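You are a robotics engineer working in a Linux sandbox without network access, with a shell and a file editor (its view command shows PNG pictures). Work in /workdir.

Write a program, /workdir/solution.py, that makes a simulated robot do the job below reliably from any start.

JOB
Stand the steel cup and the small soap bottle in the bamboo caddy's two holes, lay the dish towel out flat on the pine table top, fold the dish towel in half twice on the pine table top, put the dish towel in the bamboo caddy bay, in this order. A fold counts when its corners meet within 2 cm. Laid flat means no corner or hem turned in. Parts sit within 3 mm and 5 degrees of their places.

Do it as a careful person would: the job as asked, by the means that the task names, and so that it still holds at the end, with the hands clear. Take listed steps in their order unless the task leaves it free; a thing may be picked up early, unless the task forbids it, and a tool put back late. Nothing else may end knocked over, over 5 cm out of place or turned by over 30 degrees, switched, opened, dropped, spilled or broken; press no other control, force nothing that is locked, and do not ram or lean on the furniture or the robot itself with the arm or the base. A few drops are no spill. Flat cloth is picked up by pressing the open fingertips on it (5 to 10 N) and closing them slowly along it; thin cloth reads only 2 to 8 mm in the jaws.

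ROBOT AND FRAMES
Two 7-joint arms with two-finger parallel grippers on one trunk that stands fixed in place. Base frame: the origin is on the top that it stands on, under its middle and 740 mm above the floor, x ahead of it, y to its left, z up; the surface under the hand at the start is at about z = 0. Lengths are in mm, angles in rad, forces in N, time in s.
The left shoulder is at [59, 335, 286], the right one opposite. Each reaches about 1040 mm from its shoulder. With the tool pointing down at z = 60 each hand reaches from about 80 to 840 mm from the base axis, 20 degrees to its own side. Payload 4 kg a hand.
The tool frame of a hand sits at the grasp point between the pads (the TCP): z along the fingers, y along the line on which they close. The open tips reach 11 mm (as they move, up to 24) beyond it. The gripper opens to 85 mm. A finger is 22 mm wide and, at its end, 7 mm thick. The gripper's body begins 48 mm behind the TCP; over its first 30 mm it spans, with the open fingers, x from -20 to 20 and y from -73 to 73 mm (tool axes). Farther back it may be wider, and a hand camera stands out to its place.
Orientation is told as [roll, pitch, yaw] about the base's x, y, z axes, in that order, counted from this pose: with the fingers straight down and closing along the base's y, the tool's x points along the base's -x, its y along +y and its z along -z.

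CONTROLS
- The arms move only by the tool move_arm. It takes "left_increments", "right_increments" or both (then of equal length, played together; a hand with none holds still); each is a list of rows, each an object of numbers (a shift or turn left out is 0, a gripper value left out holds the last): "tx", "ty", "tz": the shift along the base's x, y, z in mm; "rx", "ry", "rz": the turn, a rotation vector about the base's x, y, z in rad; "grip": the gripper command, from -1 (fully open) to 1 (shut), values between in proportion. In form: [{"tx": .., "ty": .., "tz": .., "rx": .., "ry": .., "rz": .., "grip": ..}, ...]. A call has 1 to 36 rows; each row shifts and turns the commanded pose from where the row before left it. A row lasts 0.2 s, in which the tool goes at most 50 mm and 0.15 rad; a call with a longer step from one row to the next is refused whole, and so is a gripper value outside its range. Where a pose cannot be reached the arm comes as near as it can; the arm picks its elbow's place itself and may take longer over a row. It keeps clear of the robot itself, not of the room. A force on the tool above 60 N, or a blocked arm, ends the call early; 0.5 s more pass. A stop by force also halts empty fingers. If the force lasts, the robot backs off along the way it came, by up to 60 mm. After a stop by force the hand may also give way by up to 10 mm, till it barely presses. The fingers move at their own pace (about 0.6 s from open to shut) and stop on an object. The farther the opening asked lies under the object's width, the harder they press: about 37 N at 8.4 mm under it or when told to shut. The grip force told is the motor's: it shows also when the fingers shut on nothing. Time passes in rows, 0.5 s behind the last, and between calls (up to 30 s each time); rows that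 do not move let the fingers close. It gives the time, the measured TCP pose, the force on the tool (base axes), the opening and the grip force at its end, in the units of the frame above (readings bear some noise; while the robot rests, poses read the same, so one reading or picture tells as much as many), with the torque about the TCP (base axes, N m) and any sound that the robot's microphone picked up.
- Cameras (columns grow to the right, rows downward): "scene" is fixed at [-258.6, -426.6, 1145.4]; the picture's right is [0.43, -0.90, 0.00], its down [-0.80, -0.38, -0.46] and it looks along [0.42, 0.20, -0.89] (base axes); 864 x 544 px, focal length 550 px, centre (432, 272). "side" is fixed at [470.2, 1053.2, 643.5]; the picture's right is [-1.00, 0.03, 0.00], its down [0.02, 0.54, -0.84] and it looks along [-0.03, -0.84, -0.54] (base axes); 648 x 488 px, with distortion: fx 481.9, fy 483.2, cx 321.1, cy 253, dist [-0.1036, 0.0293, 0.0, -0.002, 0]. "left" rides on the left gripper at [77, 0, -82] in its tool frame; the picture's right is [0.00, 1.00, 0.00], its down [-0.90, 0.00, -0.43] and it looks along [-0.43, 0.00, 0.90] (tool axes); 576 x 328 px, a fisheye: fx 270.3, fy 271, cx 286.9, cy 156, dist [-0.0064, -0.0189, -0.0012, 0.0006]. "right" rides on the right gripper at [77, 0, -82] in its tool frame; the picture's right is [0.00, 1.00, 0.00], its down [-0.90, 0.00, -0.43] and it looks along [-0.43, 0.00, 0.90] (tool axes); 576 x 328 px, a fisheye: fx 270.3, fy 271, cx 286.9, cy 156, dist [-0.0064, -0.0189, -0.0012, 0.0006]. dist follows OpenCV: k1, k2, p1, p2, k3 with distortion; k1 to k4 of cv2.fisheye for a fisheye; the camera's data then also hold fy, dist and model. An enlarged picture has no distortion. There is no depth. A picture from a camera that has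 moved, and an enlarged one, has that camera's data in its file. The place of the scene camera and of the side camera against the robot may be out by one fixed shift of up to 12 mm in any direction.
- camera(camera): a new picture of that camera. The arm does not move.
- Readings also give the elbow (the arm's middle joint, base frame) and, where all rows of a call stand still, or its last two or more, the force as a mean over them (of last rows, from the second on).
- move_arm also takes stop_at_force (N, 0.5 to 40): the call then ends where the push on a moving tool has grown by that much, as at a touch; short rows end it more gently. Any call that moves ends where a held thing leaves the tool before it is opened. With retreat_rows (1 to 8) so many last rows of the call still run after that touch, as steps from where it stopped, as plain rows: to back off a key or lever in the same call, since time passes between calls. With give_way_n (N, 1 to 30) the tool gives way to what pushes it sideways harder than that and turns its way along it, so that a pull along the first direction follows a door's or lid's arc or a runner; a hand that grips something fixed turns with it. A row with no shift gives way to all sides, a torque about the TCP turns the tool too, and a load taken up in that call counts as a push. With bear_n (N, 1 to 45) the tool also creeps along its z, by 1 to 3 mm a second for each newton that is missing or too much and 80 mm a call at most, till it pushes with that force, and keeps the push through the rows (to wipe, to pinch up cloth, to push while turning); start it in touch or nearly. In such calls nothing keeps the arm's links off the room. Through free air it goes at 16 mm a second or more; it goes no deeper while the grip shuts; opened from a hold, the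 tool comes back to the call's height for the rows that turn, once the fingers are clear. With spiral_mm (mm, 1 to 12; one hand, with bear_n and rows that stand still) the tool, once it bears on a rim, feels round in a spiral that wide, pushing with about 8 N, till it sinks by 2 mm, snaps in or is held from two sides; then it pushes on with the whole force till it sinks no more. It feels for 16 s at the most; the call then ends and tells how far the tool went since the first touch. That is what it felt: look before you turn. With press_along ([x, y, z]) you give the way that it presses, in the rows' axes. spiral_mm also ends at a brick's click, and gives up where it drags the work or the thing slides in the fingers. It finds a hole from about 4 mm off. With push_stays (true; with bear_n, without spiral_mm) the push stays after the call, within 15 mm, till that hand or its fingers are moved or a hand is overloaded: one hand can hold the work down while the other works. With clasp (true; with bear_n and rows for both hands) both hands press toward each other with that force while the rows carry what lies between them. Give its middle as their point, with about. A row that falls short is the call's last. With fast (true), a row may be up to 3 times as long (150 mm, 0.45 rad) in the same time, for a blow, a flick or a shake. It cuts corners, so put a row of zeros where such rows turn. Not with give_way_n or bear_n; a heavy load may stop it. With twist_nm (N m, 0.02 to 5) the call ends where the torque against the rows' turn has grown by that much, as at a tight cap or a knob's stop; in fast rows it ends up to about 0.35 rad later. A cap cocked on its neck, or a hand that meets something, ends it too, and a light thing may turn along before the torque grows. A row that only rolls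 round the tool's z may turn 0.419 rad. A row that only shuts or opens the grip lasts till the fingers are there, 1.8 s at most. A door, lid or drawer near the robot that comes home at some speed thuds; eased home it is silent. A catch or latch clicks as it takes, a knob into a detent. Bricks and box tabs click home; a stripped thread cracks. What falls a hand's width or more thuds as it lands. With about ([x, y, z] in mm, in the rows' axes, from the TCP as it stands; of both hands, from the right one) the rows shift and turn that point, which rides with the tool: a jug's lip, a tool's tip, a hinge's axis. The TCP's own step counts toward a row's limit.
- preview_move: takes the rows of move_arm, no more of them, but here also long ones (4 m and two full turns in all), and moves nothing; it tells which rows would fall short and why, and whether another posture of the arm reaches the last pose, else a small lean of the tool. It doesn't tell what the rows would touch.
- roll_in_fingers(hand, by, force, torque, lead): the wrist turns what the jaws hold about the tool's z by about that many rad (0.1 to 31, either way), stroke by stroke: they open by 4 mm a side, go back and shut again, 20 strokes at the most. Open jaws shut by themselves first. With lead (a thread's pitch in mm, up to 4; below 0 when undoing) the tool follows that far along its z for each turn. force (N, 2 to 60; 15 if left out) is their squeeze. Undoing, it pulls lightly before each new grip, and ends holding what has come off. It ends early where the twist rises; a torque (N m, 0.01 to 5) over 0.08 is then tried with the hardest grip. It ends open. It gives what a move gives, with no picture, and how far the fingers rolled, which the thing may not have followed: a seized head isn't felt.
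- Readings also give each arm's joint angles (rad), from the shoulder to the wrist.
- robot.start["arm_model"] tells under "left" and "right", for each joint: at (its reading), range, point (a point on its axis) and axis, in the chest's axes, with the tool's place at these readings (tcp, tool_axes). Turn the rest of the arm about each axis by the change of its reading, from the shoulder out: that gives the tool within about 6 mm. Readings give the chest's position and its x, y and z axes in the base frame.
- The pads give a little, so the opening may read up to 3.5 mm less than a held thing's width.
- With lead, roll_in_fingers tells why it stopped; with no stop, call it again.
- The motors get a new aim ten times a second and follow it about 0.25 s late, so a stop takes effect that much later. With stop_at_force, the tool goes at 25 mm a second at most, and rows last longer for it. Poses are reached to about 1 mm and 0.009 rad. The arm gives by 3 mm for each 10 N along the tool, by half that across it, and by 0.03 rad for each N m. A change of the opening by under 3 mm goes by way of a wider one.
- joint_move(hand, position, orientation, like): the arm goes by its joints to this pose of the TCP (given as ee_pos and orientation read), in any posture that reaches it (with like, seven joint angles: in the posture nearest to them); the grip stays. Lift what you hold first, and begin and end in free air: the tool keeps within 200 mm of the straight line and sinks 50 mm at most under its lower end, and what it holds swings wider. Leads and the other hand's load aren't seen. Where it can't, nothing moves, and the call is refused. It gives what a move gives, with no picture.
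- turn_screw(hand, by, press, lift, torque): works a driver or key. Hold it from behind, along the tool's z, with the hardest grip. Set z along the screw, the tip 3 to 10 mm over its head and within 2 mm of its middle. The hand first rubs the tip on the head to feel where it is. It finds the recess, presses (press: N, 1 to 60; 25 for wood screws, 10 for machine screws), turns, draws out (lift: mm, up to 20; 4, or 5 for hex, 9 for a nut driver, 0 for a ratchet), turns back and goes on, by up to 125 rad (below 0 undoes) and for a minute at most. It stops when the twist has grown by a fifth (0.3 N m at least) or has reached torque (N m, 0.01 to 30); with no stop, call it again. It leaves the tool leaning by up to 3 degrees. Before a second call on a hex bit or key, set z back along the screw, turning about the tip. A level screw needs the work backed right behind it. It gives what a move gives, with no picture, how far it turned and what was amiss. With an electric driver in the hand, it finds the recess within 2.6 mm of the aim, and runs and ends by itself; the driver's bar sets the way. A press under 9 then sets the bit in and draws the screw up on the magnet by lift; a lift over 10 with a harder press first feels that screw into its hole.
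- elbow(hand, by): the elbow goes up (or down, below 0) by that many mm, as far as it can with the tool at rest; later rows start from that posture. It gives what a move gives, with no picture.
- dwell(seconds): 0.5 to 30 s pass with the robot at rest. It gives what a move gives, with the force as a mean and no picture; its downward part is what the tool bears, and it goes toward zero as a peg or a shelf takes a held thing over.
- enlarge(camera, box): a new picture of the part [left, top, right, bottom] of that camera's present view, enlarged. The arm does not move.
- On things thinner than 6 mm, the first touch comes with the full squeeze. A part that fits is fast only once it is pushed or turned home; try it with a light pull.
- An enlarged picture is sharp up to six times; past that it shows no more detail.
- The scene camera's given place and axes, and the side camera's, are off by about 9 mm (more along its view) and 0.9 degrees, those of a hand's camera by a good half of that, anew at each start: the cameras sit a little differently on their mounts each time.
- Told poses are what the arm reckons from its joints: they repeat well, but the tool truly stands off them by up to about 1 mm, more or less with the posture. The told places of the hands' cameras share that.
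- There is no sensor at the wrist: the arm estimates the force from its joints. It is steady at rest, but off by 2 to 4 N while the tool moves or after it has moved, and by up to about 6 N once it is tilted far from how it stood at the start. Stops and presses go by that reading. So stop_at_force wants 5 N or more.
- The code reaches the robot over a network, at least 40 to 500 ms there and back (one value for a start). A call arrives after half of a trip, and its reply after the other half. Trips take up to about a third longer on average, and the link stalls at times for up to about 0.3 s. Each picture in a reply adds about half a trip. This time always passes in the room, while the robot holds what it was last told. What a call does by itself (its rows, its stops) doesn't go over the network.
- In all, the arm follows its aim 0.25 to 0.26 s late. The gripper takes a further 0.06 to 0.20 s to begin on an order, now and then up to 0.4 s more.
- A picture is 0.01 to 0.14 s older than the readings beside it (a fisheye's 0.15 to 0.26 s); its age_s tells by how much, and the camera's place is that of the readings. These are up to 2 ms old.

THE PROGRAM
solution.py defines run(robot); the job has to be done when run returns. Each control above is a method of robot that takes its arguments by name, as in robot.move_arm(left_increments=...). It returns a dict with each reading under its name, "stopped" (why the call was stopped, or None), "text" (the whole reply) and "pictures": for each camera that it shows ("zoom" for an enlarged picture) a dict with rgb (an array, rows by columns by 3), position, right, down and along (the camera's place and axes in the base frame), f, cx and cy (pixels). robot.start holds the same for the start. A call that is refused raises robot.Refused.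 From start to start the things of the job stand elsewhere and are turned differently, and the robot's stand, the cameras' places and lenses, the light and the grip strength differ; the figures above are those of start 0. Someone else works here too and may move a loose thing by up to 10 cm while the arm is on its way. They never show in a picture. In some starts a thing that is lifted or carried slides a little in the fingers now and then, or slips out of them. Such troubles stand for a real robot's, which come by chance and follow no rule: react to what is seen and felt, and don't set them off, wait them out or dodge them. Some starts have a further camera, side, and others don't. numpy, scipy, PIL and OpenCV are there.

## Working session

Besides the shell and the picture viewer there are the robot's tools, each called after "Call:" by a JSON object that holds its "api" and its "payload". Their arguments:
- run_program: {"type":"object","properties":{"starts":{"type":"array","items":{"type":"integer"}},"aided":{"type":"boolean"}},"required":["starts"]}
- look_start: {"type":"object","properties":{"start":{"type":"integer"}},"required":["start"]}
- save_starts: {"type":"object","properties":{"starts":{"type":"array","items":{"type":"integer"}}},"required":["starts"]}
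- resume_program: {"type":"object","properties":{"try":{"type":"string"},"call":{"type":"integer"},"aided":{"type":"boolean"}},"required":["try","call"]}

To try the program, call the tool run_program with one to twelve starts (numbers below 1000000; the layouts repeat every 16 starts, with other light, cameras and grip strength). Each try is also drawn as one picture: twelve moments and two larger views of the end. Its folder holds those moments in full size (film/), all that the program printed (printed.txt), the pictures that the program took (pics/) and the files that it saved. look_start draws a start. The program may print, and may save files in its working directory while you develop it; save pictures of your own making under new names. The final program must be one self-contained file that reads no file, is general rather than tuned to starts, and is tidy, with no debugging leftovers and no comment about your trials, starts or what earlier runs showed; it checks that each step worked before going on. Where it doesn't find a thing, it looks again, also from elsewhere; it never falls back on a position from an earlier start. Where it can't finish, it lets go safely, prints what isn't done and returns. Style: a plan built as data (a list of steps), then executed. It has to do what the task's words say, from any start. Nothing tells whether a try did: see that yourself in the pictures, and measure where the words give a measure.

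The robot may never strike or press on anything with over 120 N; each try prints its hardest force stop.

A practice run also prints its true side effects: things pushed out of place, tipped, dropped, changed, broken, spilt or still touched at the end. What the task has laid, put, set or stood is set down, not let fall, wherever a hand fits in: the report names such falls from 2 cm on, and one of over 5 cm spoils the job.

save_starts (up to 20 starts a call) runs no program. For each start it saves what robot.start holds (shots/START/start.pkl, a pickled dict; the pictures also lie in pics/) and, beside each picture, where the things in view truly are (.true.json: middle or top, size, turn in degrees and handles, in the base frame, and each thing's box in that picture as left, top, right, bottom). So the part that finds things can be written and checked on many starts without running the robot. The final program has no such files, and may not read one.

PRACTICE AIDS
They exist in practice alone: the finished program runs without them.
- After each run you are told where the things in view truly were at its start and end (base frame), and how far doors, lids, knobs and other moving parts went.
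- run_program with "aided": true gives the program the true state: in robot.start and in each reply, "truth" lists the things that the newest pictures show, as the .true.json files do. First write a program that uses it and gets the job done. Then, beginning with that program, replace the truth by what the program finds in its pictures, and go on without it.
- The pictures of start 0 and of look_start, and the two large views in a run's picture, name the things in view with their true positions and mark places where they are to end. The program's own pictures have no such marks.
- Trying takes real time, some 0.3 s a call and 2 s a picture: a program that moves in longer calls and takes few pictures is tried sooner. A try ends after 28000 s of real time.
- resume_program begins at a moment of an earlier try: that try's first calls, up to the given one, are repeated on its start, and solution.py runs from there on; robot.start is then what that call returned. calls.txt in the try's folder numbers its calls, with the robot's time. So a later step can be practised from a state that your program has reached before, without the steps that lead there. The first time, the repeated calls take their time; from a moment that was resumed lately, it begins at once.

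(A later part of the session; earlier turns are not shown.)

```bash
cd /workdir; wc -l dev/p*.py dev/dv.py dev/devlib.py; cat dev/p0_head.py dev/p1_motion.py
```

```text
   105 dev/p0_head.py
   414 dev/p1_motion.py
   392 dev/p1_v1.py
   412 dev/p1_v2.py
   216 dev/p2_view.py
   214 dev/p3_find.py
   166 dev/p3_v1.py
   184 dev/p4_cloth.py
   157 dev/p4_old.py
   185 dev/p5_eyes.py
   148 dev/p5_v1.py
   162 dev/p5_v2.py
   157 dev/p6_v1.py
   166 dev/p6_v2.py
   205 dev/p6_vessel.py
   287 dev/p7_old.py
   456 dev/p7_towel.py
   447 dev/p7_v10.py
   459 dev/p7_v2.py
   559 dev/p7_v3.py
   382 dev/p7_v4.py
   386 dev/p7_v5.py
   408 dev/p7_v6.py
   421 dev/p7_v7.py
   427 dev/p7_v8.py
   412 dev/p7_v9.py
   169 dev/p8_fold.py
   188 dev/p8_v1.py
   187 dev/p8_v2.py
   262 dev/p8_v3.py
   203 dev/p8_v4.py
   168 dev/p8_v5.py
   152 dev/p8_v6.py
   185 dev/p8_v7.py
   207 dev/p8_v8.py
   211 dev/p8_v9.py
    62 dev/p9_job.py
    26 dev/dv.py
    30 dev/devlib.py
  9977 total
"""Stow the cup and the soap bottle in the caddy, then spread, fold and stow the dish towel.

Lengths are in mm and angles in rad, in the robot's base frame.
"""
from contextlib import contextmanager, suppress
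from dataclasses import dataclass, field
from functools import partial
from itertools import combinations, product
from typing import Callable

import cv2
import numpy as np
from scipy import ndimage
from scipy.optimize import least_squares, minimize
from scipy.spatial.transform import Rotation

HANDS = ("left", "right")
SIDES = {"left": 1.0, "right": -1.0}
UP, AHEAD, LEFT = np.array([0.0, 0.0, 1.0]), np.array([1.0, 0.0]), np.array([0.0, 1.0])


class Trouble(Exception):
    """A step did not work out."""


# ---------------------------------------------------------------- geometry

def unit(v):
    v = np.asarray(v, float)
    return v / np.maximum(np.linalg.norm(v, axis=-1, keepdims=True), 1e-9)


def dist(a, b):
    return float(np.linalg.norm(np.subtract(a, b)))


def at(xy, z):
    return np.array([xy[0], xy[1], z], float)


def bearing(v):
    return float(np.arctan2(v[1], v[0]))


def toward(angle):
    return np.array([np.cos(angle), np.sin(angle)])


def across(v):
    return np.array([-v[1], v[0]], float)


def wrap(angle):
    return (angle + np.pi) % (2 * np.pi) - np.pi


def turn(rotvec):
    return Rotation.from_rotvec(rotvec).as_matrix()


def turn_between(a, b):
    return Rotation.from_matrix(b @ np.swapaxes(a, -1, -2)).as_rotvec()


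def grip_frame(heading, lean=0.0):
    """Fingers down, the camera's side at `heading`, the fingertips swung to that side by `lean`."""
    return turn(UP * heading) @ np.diag([1.0, -1.0, -1.0]) @ turn([0.0, lean, 0.0])


def tipped(frame, direction, angle):
    """The frame with its fingertips swung by `angle` toward a level direction."""
    return turn(at(across(unit(direction)), 0) * -angle) @ frame


@dataclass
class Pose:
    p: np.ndarray
    R: np.ndarray
    gap: float = None

    def shifted(self, by, gap=None):
        return Pose(self.p + np.asarray(by, float), self.R, gap)

    def at_height(self, z, gap=None):
        return Pose(at(self.p, z), self.R, gap)


def steps_between(a, b, stride, swing):
    spin = np.linalg.norm(turn_between(a.R, b.R))
    return max(1, int(np.ceil(dist(a.p, b.p) / stride)), int(np.ceil(spin / swing)))


def blend(a, b, count):
    spin = turn_between(a.R, b.R)
    return [Pose(a.p + (b.p - a.p) * k / count, turn(spin * k / count) @ a.R, b.gap)
            for k in range(1, count + 1)]


def densify(path, stride=45.0, swing=0.2):
    dense = [path[0]]
    for a, b in zip(path, path[1:]):
        dense += blend(a, b, steps_between(a, b, stride, swing))
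    return dense


# ---------------------------------------------------------------- the arms and the room

FULL_GAP = 85.0
MOST_TWIST = 1.9
ARM_BALLS, CAREFUL_ROWS = 8, 7
STILL = {"tx": 0.0}
JOINT_MARGINS = np.array([0.25, 0.25, 0.25, 0.04, 0.25, 0.2, 0.25])
HAND_BALLS = np.array([
    [0, 0, -68, 36], [0, 0, -110, 42], [0, 0, -160, 48], [0, 0, -215, 48], [0, 0, -265, 48],
    [77, 0, -86, 22], [45, 0, -115, 22], [55, 25, -165, 26], [55, -25, -165, 26],
    [0, -14, -40, 17], [0, 14, -40, 17], [0, -4, 6, 11], [0, 4, 6, 11]], float)
NO_LOAD = HAND_BALLS[0]
FINGER_SIDES = np.r_[np.zeros(len(HAND_BALLS) - 3), -1, 1, -1, 1]
MAST_BALLS = np.array([[-0.27 * max(z - 130, 0), 0, z, 45] for z in range(40, 760, 70)]
                      + [[-113, 0, 830, 75]], float)


class Chain:
    """The kinematics of one arm, for many postures at once."""

    def __init__(self, model, chest):
        self.zero = np.array(model["at"])
        self.low, self.high = np.array(model["range"]).T
        self.points = np.array(model["point"]) + chest
        self.axes = unit(model["axis"])
        self.skew = np.cross(np.eye(3), self.axes[:, None, :])
        self.tcp = np.array(model["tcp"]) + chest
        self.tool = Rotation.from_matrix(np.array(model["tool_axes"]).T).as_matrix()
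        self.load = NO_LOAD

    def forward(self, q):
        change = (q - self.zero)[..., None, None]
        local = np.eye(3) + np.sin(change) * self.skew + (1 - np.cos(change)) * (self.skew @ self.skew)
        R, shift = np.tile(np.eye(3), (len(q), 1, 1)), np.zeros((len(q), 3))
        points, axes = np.empty((2, len(q), 7, 3))
        for j, point in enumerate(self.points):
            points[:, j], axes[:, j] = R @ point + shift, R @ self.axes[j]
            R = R @ local[:, j]
            shift = points[:, j] - R @ point
        return points, axes, R @ self.tcp + shift, R @ self.tool

    def solve(self, q, pose, rounds):
        """Least-norm steps toward a pose, as the arm takes them; gives postures and misses in mm."""
        for k in range(rounds + 1):
            points, axes, tcp, R = self.forward(q)
            error = np.hstack([(pose.p - tcp) / 1000, turn_between(R, pose.R)])
            if k == rounds:
                break
            J = np.concatenate([np.cross(axes, tcp[:, None] - points) / 1000, axes], axis=2)
            gram = np.swapaxes(J, 1, 2) @ J + 2e-4 * np.eye(6)
            step = (J @ np.linalg.solve(gram, error[..., None]))[..., 0]
            q = q + step / np.maximum(1, np.abs(step).max(axis=1, keepdims=True) / 0.5)
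        return q, np.linalg.norm(error * [1000, 1000, 1000, 200, 200, 200], axis=1)

    def postures(self, pose):
        """Postures that reach a pose, with the elbow swung from one side over the top to the other."""
        shoulder, wrist = self.points[1], pose.p - dist(self.tcp, self.points[5]) * pose.R[:, 2]
        upper, fore = dist(self.points[3], shoulder), dist(self.points[5], self.points[3])
        line, span = unit(wrist - shoulder), dist(wrist, shoulder)
        along, top = (upper ** 2 - fore ** 2 + span ** 2) / (2 * span), unit(UP - line[2] * line)
        around = toward(np.linspace(-1.4, 1.4, 29)).T @ [top, np.cross(line, top)]
        elbows = shoulder + along * line + np.sqrt(max(upper ** 2 - along ** 2, 1)) * around
        q = np.tile([0, 0.6, 0, 1.5, 0, 1.0, 0], (len(elbows), 1))
        for j in range(7):
            points, axes, _, R = self.forward(q)
            have, want = ((points[:, 3] - shoulder, elbows - shoulder), (points[:, 5] - points[:, 3], wrist - points[:, 3]),
                          (R[..., 2], pose.R[:, 2]), (R[..., 0], pose.R[:, 0]))[j // 2]
            have, want = np.cross(axes[:, j], have), np.cross(axes[:, j], want)
            q[:, j] += np.arctan2((np.cross(have, want) * axes[:, j]).sum(axis=1), (have * want).sum(axis=1))
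        q, miss = self.solve(q, pose, 4)
        q = wrap(np.r_[q[miss < 1], q[miss < 1] * [1, -1, 1, 1, 1, 1, 1] + [np.pi, 0, np.pi, 0, 0, 0, 0]])
        return q[(self.slack(q) > 0) & (np.abs(q[:, 2]) < MOST_TWIST)]

    def slack(self, q):
        """How far the joints stay from where the arm begins to dodge their ends."""
        return (np.minimum(q - self.low, self.high - q) - JOINT_MARGINS).min(axis=1)

    def follow(self, q, poses):
        """The postures that the arm passes along poses (poses, postures, joints), and its worst misses."""
        trail, miss = [], 0
        for pose in poses:
            q, off = self.solve(q, pose, 2)
            trail.append(q)
            miss = np.maximum(miss, off)
        return np.array(trail), miss

    def balls(self, q, gap):
        """Balls that cover the arm and its load: middles (postures, balls, 3) and radii; the last four are the fingers."""
        points, _, tcp, R = self.forward(q)
        shoulder, elbow, wrist = points[:, 1], points[:, 3], points[:, 5]
        links = [shoulder + (elbow - shoulder) * k for k in (0.4, 0.6, 0.8, 1.0)]
        links += [elbow + (wrist - elbow) * k for k in (0.25, 0.5, 0.75, 1.0)]
        parts = np.r_[[self.load], HAND_BALLS]
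        hand = parts[:, :3] + np.reshape(gap, (-1, 1, 1)) / 2 * FINGER_SIDES[:, None] * [0, 1, 0]
        middles = np.concatenate([np.stack(links, 1), tcp[:, None] + hand @ np.swapaxes(R, 1, 2)], axis=1)
        return middles, np.r_[52, 52, 54, 58, 52, 48, 48, 54, parts[:, 3]]


@dataclass
class Room:
    """The two walls at the table, the wall cabinet with its lamp over it, and what stands on it."""
    back: float
    right: float
    things: dict = field(default_factory=dict)

    CABINET_DEPTH, CABINET_HEIGHT = 402.0, 676.0
    LAMP_FROM_WALL, LAMP_HALF, LAMP_HEIGHT = 360.0, 25.0, 660.0
    DOOR_FROM_CORNER, DOOR_FRAME = 630.0, 30.0

    def clearance(self, middles, radii, but=None):
        """How far each ball keeps from the room; the last four, the fingers, may touch the table."""
        x, y, z = np.moveaxis(middles, -1, 0)
        under, before = self.CABINET_HEIGHT - z, self.back - self.CABINET_DEPTH - x
        beside, behind = y - self.right - self.DOOR_FRAME, x - self.back + self.DOOR_FROM_CORNER
        lamp = outside(self.LAMP_HEIGHT - z, np.abs(self.back - self.LAMP_FROM_WALL - x) - self.LAMP_HALF)
        gaps = [self.back - x, y - self.right, outside(under, before), outside(beside, behind), lamp]
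        for middle, axis, half, rounding, top in (self.things[name] for name in self.things if name != but):
            off = middles[..., :2] - middle
            level = outside(np.abs(off @ axis) - half[0], np.abs(off @ across(axis)) - half[1]) - rounding
            gaps.append(outside(level, z - top))
        free = np.min(gaps, axis=0) - radii
        free[:, :-4] = np.minimum(free[:, :-4], z[:, :-4] - radii[:-4])
        return free

    def put(self, name, middle, top, half=(0, 0), axis=(1, 0), rounding=0.0):
        self.things[name] = (np.array(middle[:2], float), np.array(axis, float), half, rounding, top)


def outside(a, b):
    """The signed distance from a corner whose faces lie at the signed distances a and b."""
    return np.hypot(np.maximum(a, 0), np.maximum(b, 0)) + np.minimum(np.maximum(a, b), 0)


def ball_gap(middles, radii, others, other_radii):
    """How far each ball keeps from all the others."""
    apart = np.linalg.norm(middles[..., :, None, :] - others[..., None, :, :], axis=-1)
    return (apart - radii[:, None] - other_radii).min(axis=-1)


class Body:
    """Moves the two arms and keeps them clear of the room."""

    def __init__(self, robot):
        self.robot, self.state, self.room, self.target = robot, robot.start, None, None
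        chest = np.array(robot.start["chest position"])
        self.chains = {hand: Chain(robot.start["arm_model"][hand], chest) for hand in HANDS}
        self.random = np.random.default_rng(0)

    def pose(self, hand):
        R = Rotation.from_euler("xyz", self.state[hand + "_orientation"]).as_matrix() @ np.diag([-1.0, 1, -1])
        return Pose(np.array(self.state[hand + "_ee_pos"], float), R)

    def joints(self, hand):
        return np.array([self.state[hand + "_joint angles"]], float)

    def gap(self, hand):
        return self.state[hand + "_finger_gap"]

    def force(self, hand):
        return np.array(self.state[hand + "_wrist_force"], float)

    def call(self, control, **arguments):
        try:
            self.state = getattr(self.robot, control)(**arguments)
        except self.robot.Refused as refusal:
            raise Trouble(f"{control} was refused: {refusal}") from refusal
        return self.state["stopped"]

    def balls(self, hand):
        return self.chains[hand].balls(self.joints(hand), self.gap(hand))

    def clearance(self, hand, q, gap=None, alone=False):
        """How far an arm's balls keep from the room, the mast and, unless `alone`, the other arm and the target."""
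        middles, radii = self.chains[hand].balls(q, self.gap(hand) if gap is None else gap)
        free = np.minimum(self.room.clearance(middles, radii, self.target if alone else None),
                          ball_gap(middles, radii, MAST_BALLS[:, :3], MAST_BALLS[:, 3]) - 10)
        if not alone:
            free = np.minimum(free, ball_gap(middles, radii, *self.balls(other_hand(hand))) - 10)
        return free

    def gaps(self, hand, poses):
        gaps = [self.gap(hand)]
        for pose in poses:
            gaps.append(gaps[-1] if pose.gap is None else pose.gap)
        return np.array(gaps[1:], float)

    def rate(self, hand, q, path, later=()):
        """The merit of each posture for a path, and for poses to come `later`, when the other arm has moved.

        Below zero it will not do.
        """
        chain, poses = self.chains[hand], densify([*path, *later])
        trail, miss = chain.follow(q, poses)
        flat, gaps = trail.reshape(-1, 7), np.repeat(self.gaps(hand, poses), len(q))
        now = len(densify(path)) * len(q)
        free = self.clearance(hand, flat[:now], gaps[:now])
        if later:
            free = np.r_[free, self.clearance(hand, flat[now:], gaps[now:], alone=True)]
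        points, _, tcp, _ = chain.forward(flat)
        own_side = SIDES[hand] * points[:, 3, 1] - np.minimum(SIDES[hand] * tcp[:, 1] - 120, 190)
        merit = np.min([free.min(axis=1), own_side, 600 * chain.slack(flat)], axis=0).reshape(trail.shape[:2]).min(axis=0)
        return np.minimum(np.minimum(merit, 150 - 50 * miss), 40.0)

    def best_posture(self, hand, path, later=()):
        q = self.chains[hand].postures(path[0])
        if not len(q):
            return -1000.0, None
        merit = self.rate(hand, q, path, later)
        best = np.argmax(merit - 2 * np.abs(q[:, 2]) - 2 * np.abs(q - self.joints(hand)).sum(axis=1))
        return float(merit[best]), q[best]

    def choose(self, hand, plans, enough=20.0):
        """Of plans (path, later poses, ...), the first that leaves enough room, or else the roomiest."""
        best = (0.0, None)
        for plan in plans:
            merit = self.best_posture(hand, *plan[:2])[0]
            if merit > best[0]:
                best = (merit, plan)
            if merit >= enough:
                break
        return best[1]

    def go_to_any(self, hand, poses):
        """Go to one of these poses, if possible to one of the first few by a straight move; False if to none."""
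        poses = list(poses)
        for pose in poses[:32]:
            if self.can_glide(hand, [pose], (), 12.0):
                self.move({hand: [pose]}, rest=2)
                return True
        plan = self.choose(hand, (([pose], ()) for pose in poses))
        if plan:
            self.reach(hand, *plan)
        return plan is not None

    def reach(self, hand, path, later=()):
        """Go through free air to the start of a path, in a posture that suits all of it."""
        merit, goal = self.best_posture(hand, path, later)
        if merit < 0:
            raise Trouble(f"the {hand} hand has no room at {np.round(path[0].p)}")
        if not self.can_glide(hand, path, later, min(merit, 20.0) - 3):
            self.swing(hand, goal)
        self.move({hand: path[:1]}, rest=2)

    def can_glide(self, hand, path, later, merit):
        """Whether a straight move of the tool is clear and leaves a posture that suits the path."""
        here, q = self.pose(hand), self.joints(hand)
        if np.linalg.norm(turn_between(here.R, path[0].R)) > 2.6:
            return False
        if self.rate(hand, q, [here, path[0]])[0] < max(min(merit, self.clearance(hand, q).min() - 3), 0):
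            return False
        q = self.chains[hand].follow(q, densify([here, path[0]]))[0][-1]
        return self.rate(hand, q, path, later)[0] >= max(merit, 0) and abs(q[0, 2]) < MOST_TWIST

    def swing(self, hand, goal):
        """Go by the joints to a posture; where the robot declines a way, try another."""
        for attempt in range(6):
            try:
                for q in self.route(hand, self.joints(hand)[0], goal, detour=attempt > 0):
                    _, _, tcp, R = self.chains[hand].forward(q[None])
                    angles = Rotation.from_matrix(R[0] @ np.diag([-1.0, 1, -1])).as_euler("xyz")
                    stopped = self.call("joint_move", hand=hand, position=tcp[0].tolist(),
                                        orientation=angles.tolist(), like=q.tolist())
                    if stopped or np.abs(self.joints(hand) - q).max() > 0.35:
                        raise Trouble(f"the {hand} arm left its way: {stopped}")
                return
            except Trouble:
                if attempt == 5:
                    raise

    def route(self, hand, start, goal, detour):
        """Postures to pass on a clear way between two postures, the goal included."""
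        chain, ends = self.chains[hand], np.array([start, goal])
        at_ends, lowest = self.clearance(hand, ends) - 3, min(*chain.forward(ends)[2][:, 2], 90.0) - 5

        def clear(a, b, margin, steps=12):
            trail = np.linspace(*np.broadcast_arrays(a, b), steps, axis=1).reshape(-1, 7)
            away = np.linalg.norm(trail[:, None] - ends, axis=-1, keepdims=True)
            needed = np.minimum((at_ends + 12 * away).min(axis=1), margin)
            good = (self.clearance(hand, trail) >= needed).all(axis=1) & (chain.forward(trail)[2][:, 2] >= lowest)
            return good.reshape(-1, steps).all(axis=1)

        if not detour and clear(ends[:1], ends[1:], 15, 24)[0]:
            return self.hops(chain, start, goal)
        for spread, count, margin in ((0.25, 100, 15), (0.5, 300, 15), (0.3, 300, 5), (0.7, 800, 5), (0.5, 800, 0)):
            vias = start + (goal - start) * self.random.random((count, 1)) + spread * self.random.normal(size=(count, 7))
            vias = np.clip(vias, chain.low + JOINT_MARGINS, chain.high - JOINT_MARGINS)
            vias = vias[clear(vias, vias, margin, 1)]
            firsts, lasts = (vias[clear(end, vias, margin)] for end in ends)
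            ways = np.array([(start, a, b, goal) for a, b in product(firsts[:100], lasts[:100])]).reshape(-1, 4, 7)
            legs = np.linalg.norm(np.diff(ways, axis=1), axis=-1)
            ways = ways[np.argsort((legs + (legs > 0)).sum(axis=1))[:300]]
            for way in ways[clear(ways[:, 1], ways[:, 2], margin)]:
                if clear(way[:-1], way[1:], margin - 3, 30).all():
                    return [q for a, b in zip(way, way[1:]) if dist(a, b) for q in self.hops(chain, a, b)]
        raise Trouble(f"the {hand} arm finds no clear way")

    @staticmethod
    def hops(chain, a, b):
        """Cuts a straight way of the joints into hops over which the tool strays little."""
        for count in range(1, 9):
            tcp = chain.forward(np.linspace(a, b, 2 * count + 1))[2]
            if np.linalg.norm(tcp[1::2] - (tcp[:-1:2] + tcp[2::2]) / 2, axis=1).max() < 45:
                break
        return list(np.linspace(a, b, count + 1)[1:])

    def lay_out(self, paths, stride=45.0, swing=0.14):
        """The poses of both hands, row by row, from where they stand."""
        poses = {hand: [self.pose(hand)] for hand in paths}
        for goals in zip(*paths.values()):
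            count = max(steps_between(poses[hand][-1], goal, stride, swing) for hand, goal in zip(paths, goals))
            for hand, goal in zip(paths, goals):
                poses[hand] += blend(poses[hand][-1], goal, count)
        return poses

    def snag(self, hand, poses, leeway=5.0):
        """Why a hand cannot go along these poses, if there is a reason."""
        trail, miss = self.chains[hand].follow(self.joints(hand), poses)
        free = self.clearance(hand, trail[:, 0], self.gaps(hand, poses), alone=True).min(axis=1)
        if miss[0] > 8:
            return f"the {hand} hand would fall short"
        if free.min() < min(free[0], 0) - leeway:
            return f"the {hand} arm would touch something near {np.round(poses[np.argmin(free)].p)}"
        return None

    def objection(self, poses):
        """Why the hands should not go along these poses, if there is a reason."""
        balls = {hand: self.balls(hand) for hand in HANDS}
        for hand, way in poses.items():
            snag = self.snag(hand, way)
            if snag:
                return snag
            trail = self.chains[hand].follow(self.joints(hand), way)[0]
            balls[hand] = self.chains[hand].balls(trail[:, 0], self.gaps(hand, way))
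        apart = ball_gap(*balls["left"], *balls["right"]).min(axis=1)
        return "the arms would meet" if apart.min() < min(apart[0], 8) - 4 else None

    def try_moves(self, ways, count=None, **options):
        """Leads each hand along the first `count` poses of the first of its ways that is clear; False if one has none."""
        paths = {hand: next((path for leeway, path in product((1.0, 4.0), ways[hand])
                             if not self.snag(hand, densify([self.pose(hand), *path]), leeway)), None) for hand in ways}
        if not all(paths.values()) or self.objection(self.lay_out(paths)):
            return False
        self.move({hand: path[:count] for hand, path in paths.items()}, **options)
        return True

    def move_somehow(self, choices, count=None, **options):
        """Makes the first of these moves that can be made."""
        if not any(self.try_moves(ways, count, **options) for ways in choices):
            raise Trouble("the arms have no room to go on")

    def move(self, paths, stride=45.0, swing=0.14, rest=0, **options):
        """Lead one hand or both through poses; with options, tells why the move was stopped, if it was.

        Where an elbow has little room, the way is checked anew every few rows from where the arm has put it.
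        """
        poses = self.lay_out(paths, stride, swing)
        while True:
            objection = self.objection(poses)
            if objection:
                raise Trouble(objection)
            count = len(next(iter(poses.values()))) - 1
            last = bool(options) or count <= CAREFUL_ROWS + 2 or not any(map(self.cramped, poses.items()))
            count = count if last else CAREFUL_ROWS
            stopped = self.play({hand: [row_between(a, b) for a, b in zip(way[:count], way[1:])] + [STILL] * rest * last
                                 for hand, way in poses.items()}, **options)
            if options:
                return stopped
            if stopped:
                raise Trouble(stopped)
            for hand, way in poses.items():
                if dist(self.pose(hand).p, way[count].p) > 12:
                    raise Trouble(f"the {hand} hand fell short of {np.round(way[count].p)}")
            if last:
                return None
            poses = {hand: way[count:] for hand, way in poses.items()}

    def cramped(self, way):
        """Whether an arm's elbow comes near to the room, or its wrist so straight that the elbow's way is in doubt."""
        hand, poses = way
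        trail = self.chains[hand].follow(self.joints(hand), poses)[0][:, 0]
        middles, radii = self.chains[hand].balls(trail, FULL_GAP)
        free = self.room.clearance(middles[:, :ARM_BALLS], radii[:ARM_BALLS])
        return (free < np.where(np.abs(trail[:, 5]).min() < 0.5, 70, 18)).any()

    def play(self, rows, **options):
        for first in range(0, len(next(iter(rows.values()))), 36):
            chunk = {hand + "_increments": r[first:first + 36] for hand, r in rows.items()}
            stopped = self.call("move_arm", **chunk, **options)
            if stopped:
                return stopped
        return None

    def set_gap(self, hands, gap):
        self.play({hand: [{"grip": grip_for(gap)}] for hand in hands})


def row_between(a, b):
    row = dict(zip(("tx", "ty", "tz", "rx", "ry", "rz"), np.r_[b.p - a.p, turn_between(a.R, b.R)].tolist()))
    return row if b.gap is None else {**row, "grip": grip_for(b.gap)}


def tip_reach(gap):
    """How far the fingertips reach beyond the TCP."""
    return 11 + 13.5 * np.sqrt(1 - np.clip(gap / FULL_GAP, 0, 1) ** 2)


def grip_for(gap):
    return float(np.clip(1 - 2 * gap / FULL_GAP, -1, 1))


def other_hand(hand):
    return HANDS[1 - HANDS.index(hand)]
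```

```bash
cd /workdir; cat dev/p8_fold.py dev/p9_job.py dev/dv.py
```

```text
# ---------------------------------------------------------------- folding the towel

SPINE_INSET, SPINE_OFFSET, END_INSET, END_OFFSET = 31.0, 2.5, 62.0, 3.0
END_BITE = Bite(50, 58, 3, 1)
DOUBLING = ((240, 160), (240, 145), (130, 105), (60, 62), (0, 8))


def fills(cloth, length, width, slack):
    """Whether the towel's outline is a rectangle of about this size."""
    sides = cloth.box()[1:3]
    return np.abs(np.subtract(sides, (length, width))).max() < slack and cloth.area > 0.85 * length * width


def is_strip(cloth):
    return fills(cloth, TOWEL_LENGTH + 8, TOWEL_WIDTH / 2 + 8, 28)


def is_packet(cloth):
    return fills(cloth, TOWEL_LENGTH / 2 + 8, TOWEL_WIDTH / 2 + 8, 24)


def strip_misfit(cloth):
    """How far the corners of the towel folded once are from meeting; below 1 they do."""
    if not is_strip(cloth):
        return np.inf
    return max(*(cloth.lag(corner) / 13.5 for corner in cloth.sides()[0]), (cloth.box()[2] - TOWEL_WIDTH / 2 - 5) / 8)


def packet_misfit(cloth):
    """How far the corners of the towel folded twice are from meeting; below 1 they do."""
    if not is_packet(cloth):
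        return np.inf
    (_, length, width, _), corner = cloth.box(), cloth.sides()[0][0]
    return max(cloth.lag(corner) / 12.5, corner.blunt / 6,
               (length - TOWEL_LENGTH / 2 - 2.5) / 6.5, (width - TOWEL_WIDTH / 2 - 5.5) / 5.5)


def square_to(a, b, side):
    """The direction square to the line between two corners that points to this side."""
    normal = across(unit(b.p - a.p))
    return normal * np.sign(normal @ side)


def folding(pinch, goal, outward, lean):
    """Poses that carry a pinched edge over and lay it on an edge that faces `outward`."""
    way, half = unit(goal - pinch.edge), dist(goal, pinch.edge) / 2
    end, top = goal - (pinch.bite.depth - V["over2"]) * outward, 0.88 * (half - pinch.bite.depth)
    marks = ((pinch.middle() + 8 * way, 22, 0), (goal - half * way, top, 0.5), (end - 45 * way, 64, 0.9),
             (end - 14 * way, 34, 1), (end, 14, 1))
    return [tips_at(xy, height, tipped(pinch.turned(share * outward + (1 - share) * pinch.inward), way, share * lean))
            for xy, height, share in marks]


class Folder:
    """Folds the towel along its length by hanging it from its middle line, then lays the right end on the left one."""

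    def __init__(self, hands):
        self.hands, self.body = hands, hands.body

    def meets(self, misfit):
        """Whether the folded towel's corners meet; after some rounds, ever more of a doubt is let pass."""
        cloth = self.hands.survey()
        watch(misfit.__name__[:-7], cloth, misfit(cloth))  # dev
        on_table = self.hands.site.caddy.in_bay(cloth.outline()).max() < -20
        return on_table and misfit(cloth) < V["lax"][misfit.__name__[0]] + 0.15 * max(self.hands.rounds - 3, 0)

    def pinch_spine(self, doubling):
        """Pinches both ends of the towel's middle line; gives the poses by which each hand is to double it."""
        hands = self.hands
        ends = hands.survey().spine(SPINE_INSET)
        ahead, plans = across(unit(ends[1] - ends[0])), {}
        ends = [end - SPINE_OFFSET * ahead for end in ends]
        hands.park("left")
        for hand, end in zip(HANDS, ends):
            plans[hand] = hands.plan(hand, ((pinch, doubling(pinch)) for pinch in pinches(hand, end, ahead, MIDDLE_BITE, SQUARE)))
            if not plans[hand]:
                raise Trouble("the towel's middle is out of reach")
            hands.set_on(*plans[hand], stripes=True)
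        hands.close(*(pinch for pinch, _ in plans.values()))
        return {hand: doubling(pinch) for hand, (pinch, _) in plans.items()}

    def doubling(self, pinch):
        """Poses that lift a pinched line till the halves hang from it, and draw them out together."""
        line, R = pinch.middle(), grip_frame(pinch.heading, pinch.lean)
        end = np.array([self.hands.home[0] + 265, line[1]])
        return [tips_at(line, z, R) for z in (30, 155)] + [tips_at(end - back * (AHEAD + V["drift"] * LEFT), z, R) for back, z in DOUBLING]

    def once(self):
        hands, body = self.hands, self.body
        paths = self.pinch_spine(self.doubling)
        watch("grip1", "left")  # dev
        body.move({hand: path[1:3] for hand, path in paths.items()}, stride=20, rest=2)
        hands.check_holds(HANDS)
        body.move({hand: path[3:] for hand, path in paths.items()}, stride=14, rest=1)
        hands.spot = hands.home + [200, 0]
        hands.draw_out(HANDS, 24)
        hands.rise(HANDS)

    def twice(self):
        hands, body, hand = self.hands, self.body, "left"
        cloth = hands.survey()
        left, right = zip(*cloth.sides())
        inward, outward = square_to(*right, LEFT), square_to(*left, LEFT)
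        edge, goal = (cloth.edge_at(hems.p + inset * unit(fold.p - hems.p) - 20 * out, out)
                      for (hems, fold), inset, out in ((right, END_INSET, -inward), (left, END_INSET + END_OFFSET, outward)))
        hands.park(other_hand(hand), 130)
        plan = hands.plan(hand, ((pinch, folding(pinch, goal, outward, lean), lean)
                                 for lean, pinch in product((0.0, -0.3), pinches(hand, edge, inward, V["bite2"]))))
        if not plan:
            raise Trouble("the towel's end is out of reach")
        pinch, _, lean = plan
        shift = hands.set_on(*plan[:2])
        hands.close(pinch, force=V["bear2"])
        watch("grip2", hand)  # dev
        body.move({hand: folding(pinch, goal + shift, outward, lean)[:3]}, stride=16, rest=2)
        slid = cloth.shift_to(Cloth([hands.eyes.picture(hand)], body.room), goal, 90, 34)
        watch("mid", hand, slid, shift.round())  # dev
        goal = goal + (shift if slid is None or not slid.any() else slid)
        body.move({hand: folding(pinch, goal, outward, lean)[3:]}, stride=14, rest=1)
        watch("land2", hand)  # dev
        hands.spot = goal - TOWEL_LENGTH / 4 * outward
        hands.release([hand], [hand], (END_BITE.depth + 18) * outward, 11)


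# ---------------------------------------------------------------- putting the towel in the bay

class Stower:
    """Pinches the folded towel at its last fold and draws it over the caddy's rim, so that its layers trail together."""

    def __init__(self, hands):
        self.hands, self.body, self.site = hands, hands.body, hands.site

    def lies_in_bay(self):
        cloth = self.hands.survey()
        watch("stow", cloth)  # dev
        return V["keep"] and self.site.caddy.in_bay(cloth.outline()).min() > -25

    def drawing(self, pinch, aside):
        """Poses that take the held fold over the rim and through the bay, till the free end has dropped into it."""
        caddy = self.site.caddy
        back = across(toward(caddy.yaw))
        frame = pinch.turned(back, pinch.lean)
        path = [tips_at(caddy.place(BAY_MIDDLE + [aside, v]), z, tipped(frame, back, lean)) for v, z, lean in V["into"]]
        return [pinch.closing(0, 25).shifted(at(-12 * pinch.inward, 0), 0), *path]

    def stow(self):
        hands, body, hand = self.hands, self.body, "right"
        hands.park("left")
        self.site.inspect_caddy()
        cloth = hands.survey()
        middle, _, _, outward = cloth.box()
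        hands.park("left", 130)
        with self.site.caddy_open():
            plan = hands.plan(hand, ((pinch, self.drawing(pinch, aside)) for aside in (0, 18, -18, 32, -32)
                                     for pinch in pinches(hand, cloth.edge_at(middle, outward), -outward, V["bite3"], SQUARE)))
            if not plan:
                raise Trouble("the towel's fold is out of reach")
            pinch, path = plan
            hands.set_on(pinch, path)
            hands.close(pinch, force=V["bear3"])
            watch("under", hand)  # dev
            body.move({hand: path[:3]}, stride=12)
            watch("rim", hand)  # dev
            hands.check_holds([hand])
            hands.spot = self.site.caddy.place(BAY_MIDDLE)
            body.move({hand: path[3:-1]}, stride=9, rest=1)
            body.move({hand: path[-1:]}, stride=6, rest=1)
            watch("in", hand)  # dev
            hands.draw_out([hand], 26)
# ---------------------------------------------------------------- the job

@dataclass
class Step:
    """`do` is to bring about what `done` then looks for, and `undo` frees the hands if it fails.

    A step that `builds_on_last` is tried again only while the result of the one before it is still there.
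    """
    name: str
    do: Callable
    done: Callable
    tries: int
    undo: Callable = lambda: None
    builds_on_last: bool = False


def make_plan(body):
    site = Site(body, Eyes(body))
    hands, porter = ClothHands(site), Porter(site)
    spreader, folder, stower = Spreader(hands), Folder(hands), Stower(hands)
    G.update(site=site, hands=hands, eyes=site.eyes)  # dev
    return [
        Step("find the caddy, the cup and the bottle", site.survey, site.knows_all, 3),
        Step("stand the cup in its hole", partial(porter.stand, CUP), partial(site.stands_in_hole, CUP), 6),
        Step("stand the bottle in its hole", partial(porter.stand, BOTTLE), partial(site.stands_in_hole, BOTTLE), 6),
        Step("lay the towel out flat", spreader.spread, spreader.lies_flat, 12, hands.let_go),
        Step("fold the towel in half", folder.once, partial(folder.meets, strip_misfit), 16, hands.let_go, True),
        Step("fold the towel in half again", folder.twice, partial(folder.meets, packet_misfit), 16, hands.let_go, True),
        Step("put the towel in the bay", stower.stow, stower.lies_in_bay, 10, hands.let_go, True),
    ]


def worked(action):
    """Whether an action ran through and, if it is a check, found what it looked for."""
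    try:
        outcome = action()
    except Trouble as trouble:
        note("TROUBLE", trouble)  # dev
        return False
    return outcome is None or bool(outcome)


def execute(plan):
    """Works through the plan; gives the steps that are left undone."""
    index = 0
    while index < len(plan) and plan[index].tries:
        step = plan[index]
        step.tries -= 1
        on_step(step)  # dev
        if not worked(step.do):
            worked(step.undo)
        elif worked(step.done):
            index += 1
            continue
        while plan[index].builds_on_last and not worked(plan[index - 1].done):
            index -= 1
    return plan[index:]


def run(robot):
    undone = execute(make_plan(Body(robot)))
    print("Not done: " + "; ".join(step.name for step in undone) if undone else "The job is done.")
V=dict(fuss=1.7,inset2=62,over2=7,bite2=Bite(50,58,3,1),bear2=7,lax=dict(s=1,p=1),keep=True,into=None,drift=0,bite3=Bite(50,58,8,1),bear3=9); G={}
INTO=dict(A=((200,45,.2),(80,62,.2),(-20,62,.15),(-76,56,.1),(-62,20,.1)),B=((200,45,.2),(80,62,.2),(-20,62,.15),(-76,56,.1),(-48,16,.1))); V['into']=INTO['A']
def on_step(step): note('STEP',step.name,int(G['d'].t))
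def own(): return np.array(G['d'].th['dish towel']['own_corners'])
def pairs():
    c=own(); pair=lambda i,j:round(dist(c[i],c[j])); return f'P {pair(0,1)} {pair(2,3)} ALL {max(pair(i,j) for i,j in combinations(range(4),2))}'
def ALL(): c=own(); return max(dist(c[i],c[j]) for i,j in combinations(range(4),2))
def watch(tag,*a):
    d=G['d']; extra=''
    if a and isinstance(a[0],Cloth): cl=a[0]; extra=f'A{cl.share:.2f} box{np.round(cl.box()[1:3])}'+(f' flaw{flaw(cl):.1f}' if cl.share>.8 else '')+''.join(f' mis{x:.2f}' for x in a[1:]); tag='== '+tag
    elif tag=='mid': extra=str(a)
    elif a: G['eyes'].picture(a[0])
    if d.shots: d.shots[-1]['tag']=tag.strip('= ')
    w=d.th.get('dish towel')
    note(tag,f'#{len(d.shots)-1} @{len(d.log)}',int(d.t),*(('|'.join(' '.join(map(str,p)) for p in own().astype(int)),'o',w['lies_open'],'top',int(w['top_z']),pairs()) if w else ()),extra)
def begin(robot):
    d=G['d']=Dev(robot)
    if 'rgb' not in d.start.get('pictures',{}).get('left',{}): d.start=dict(d.start,pictures={'left':{'rgb':np.zeros((328,576,3))}})
    b=Body(d); G['eyes']=eyes=Eyes(b); b.random=np.random.default_rng(int(abs(robot.start['left_ee_pos'][0])*10+robot.start['pictures']['left']['rgb'].sum()%1000) if 'pictures' in robot.start and 'left' in robot.start['pictures'] else 0)
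    G['ch']=lambda *a:a[b.random.integers(len(a))]
    return d,b,Site(b,eyes)
def fake(site):
    d=G['d']; b=site.body
    if 'pine table top' not in d.th or 'dish towel' not in d.th: d.camera(camera='scene')
    T=np.array(d.th['pine table top']['top']); b.room=Room(T[0]+390,T[1]-612); site.empty=[]; site.note_caddy(Caddy(T[:2]+[60,-320],0.))
    for hand,chain in b.chains.items(): b.room.put(hand+' pillar',chain.points[1],chain.points[1,2]+55,rounding=50)
```

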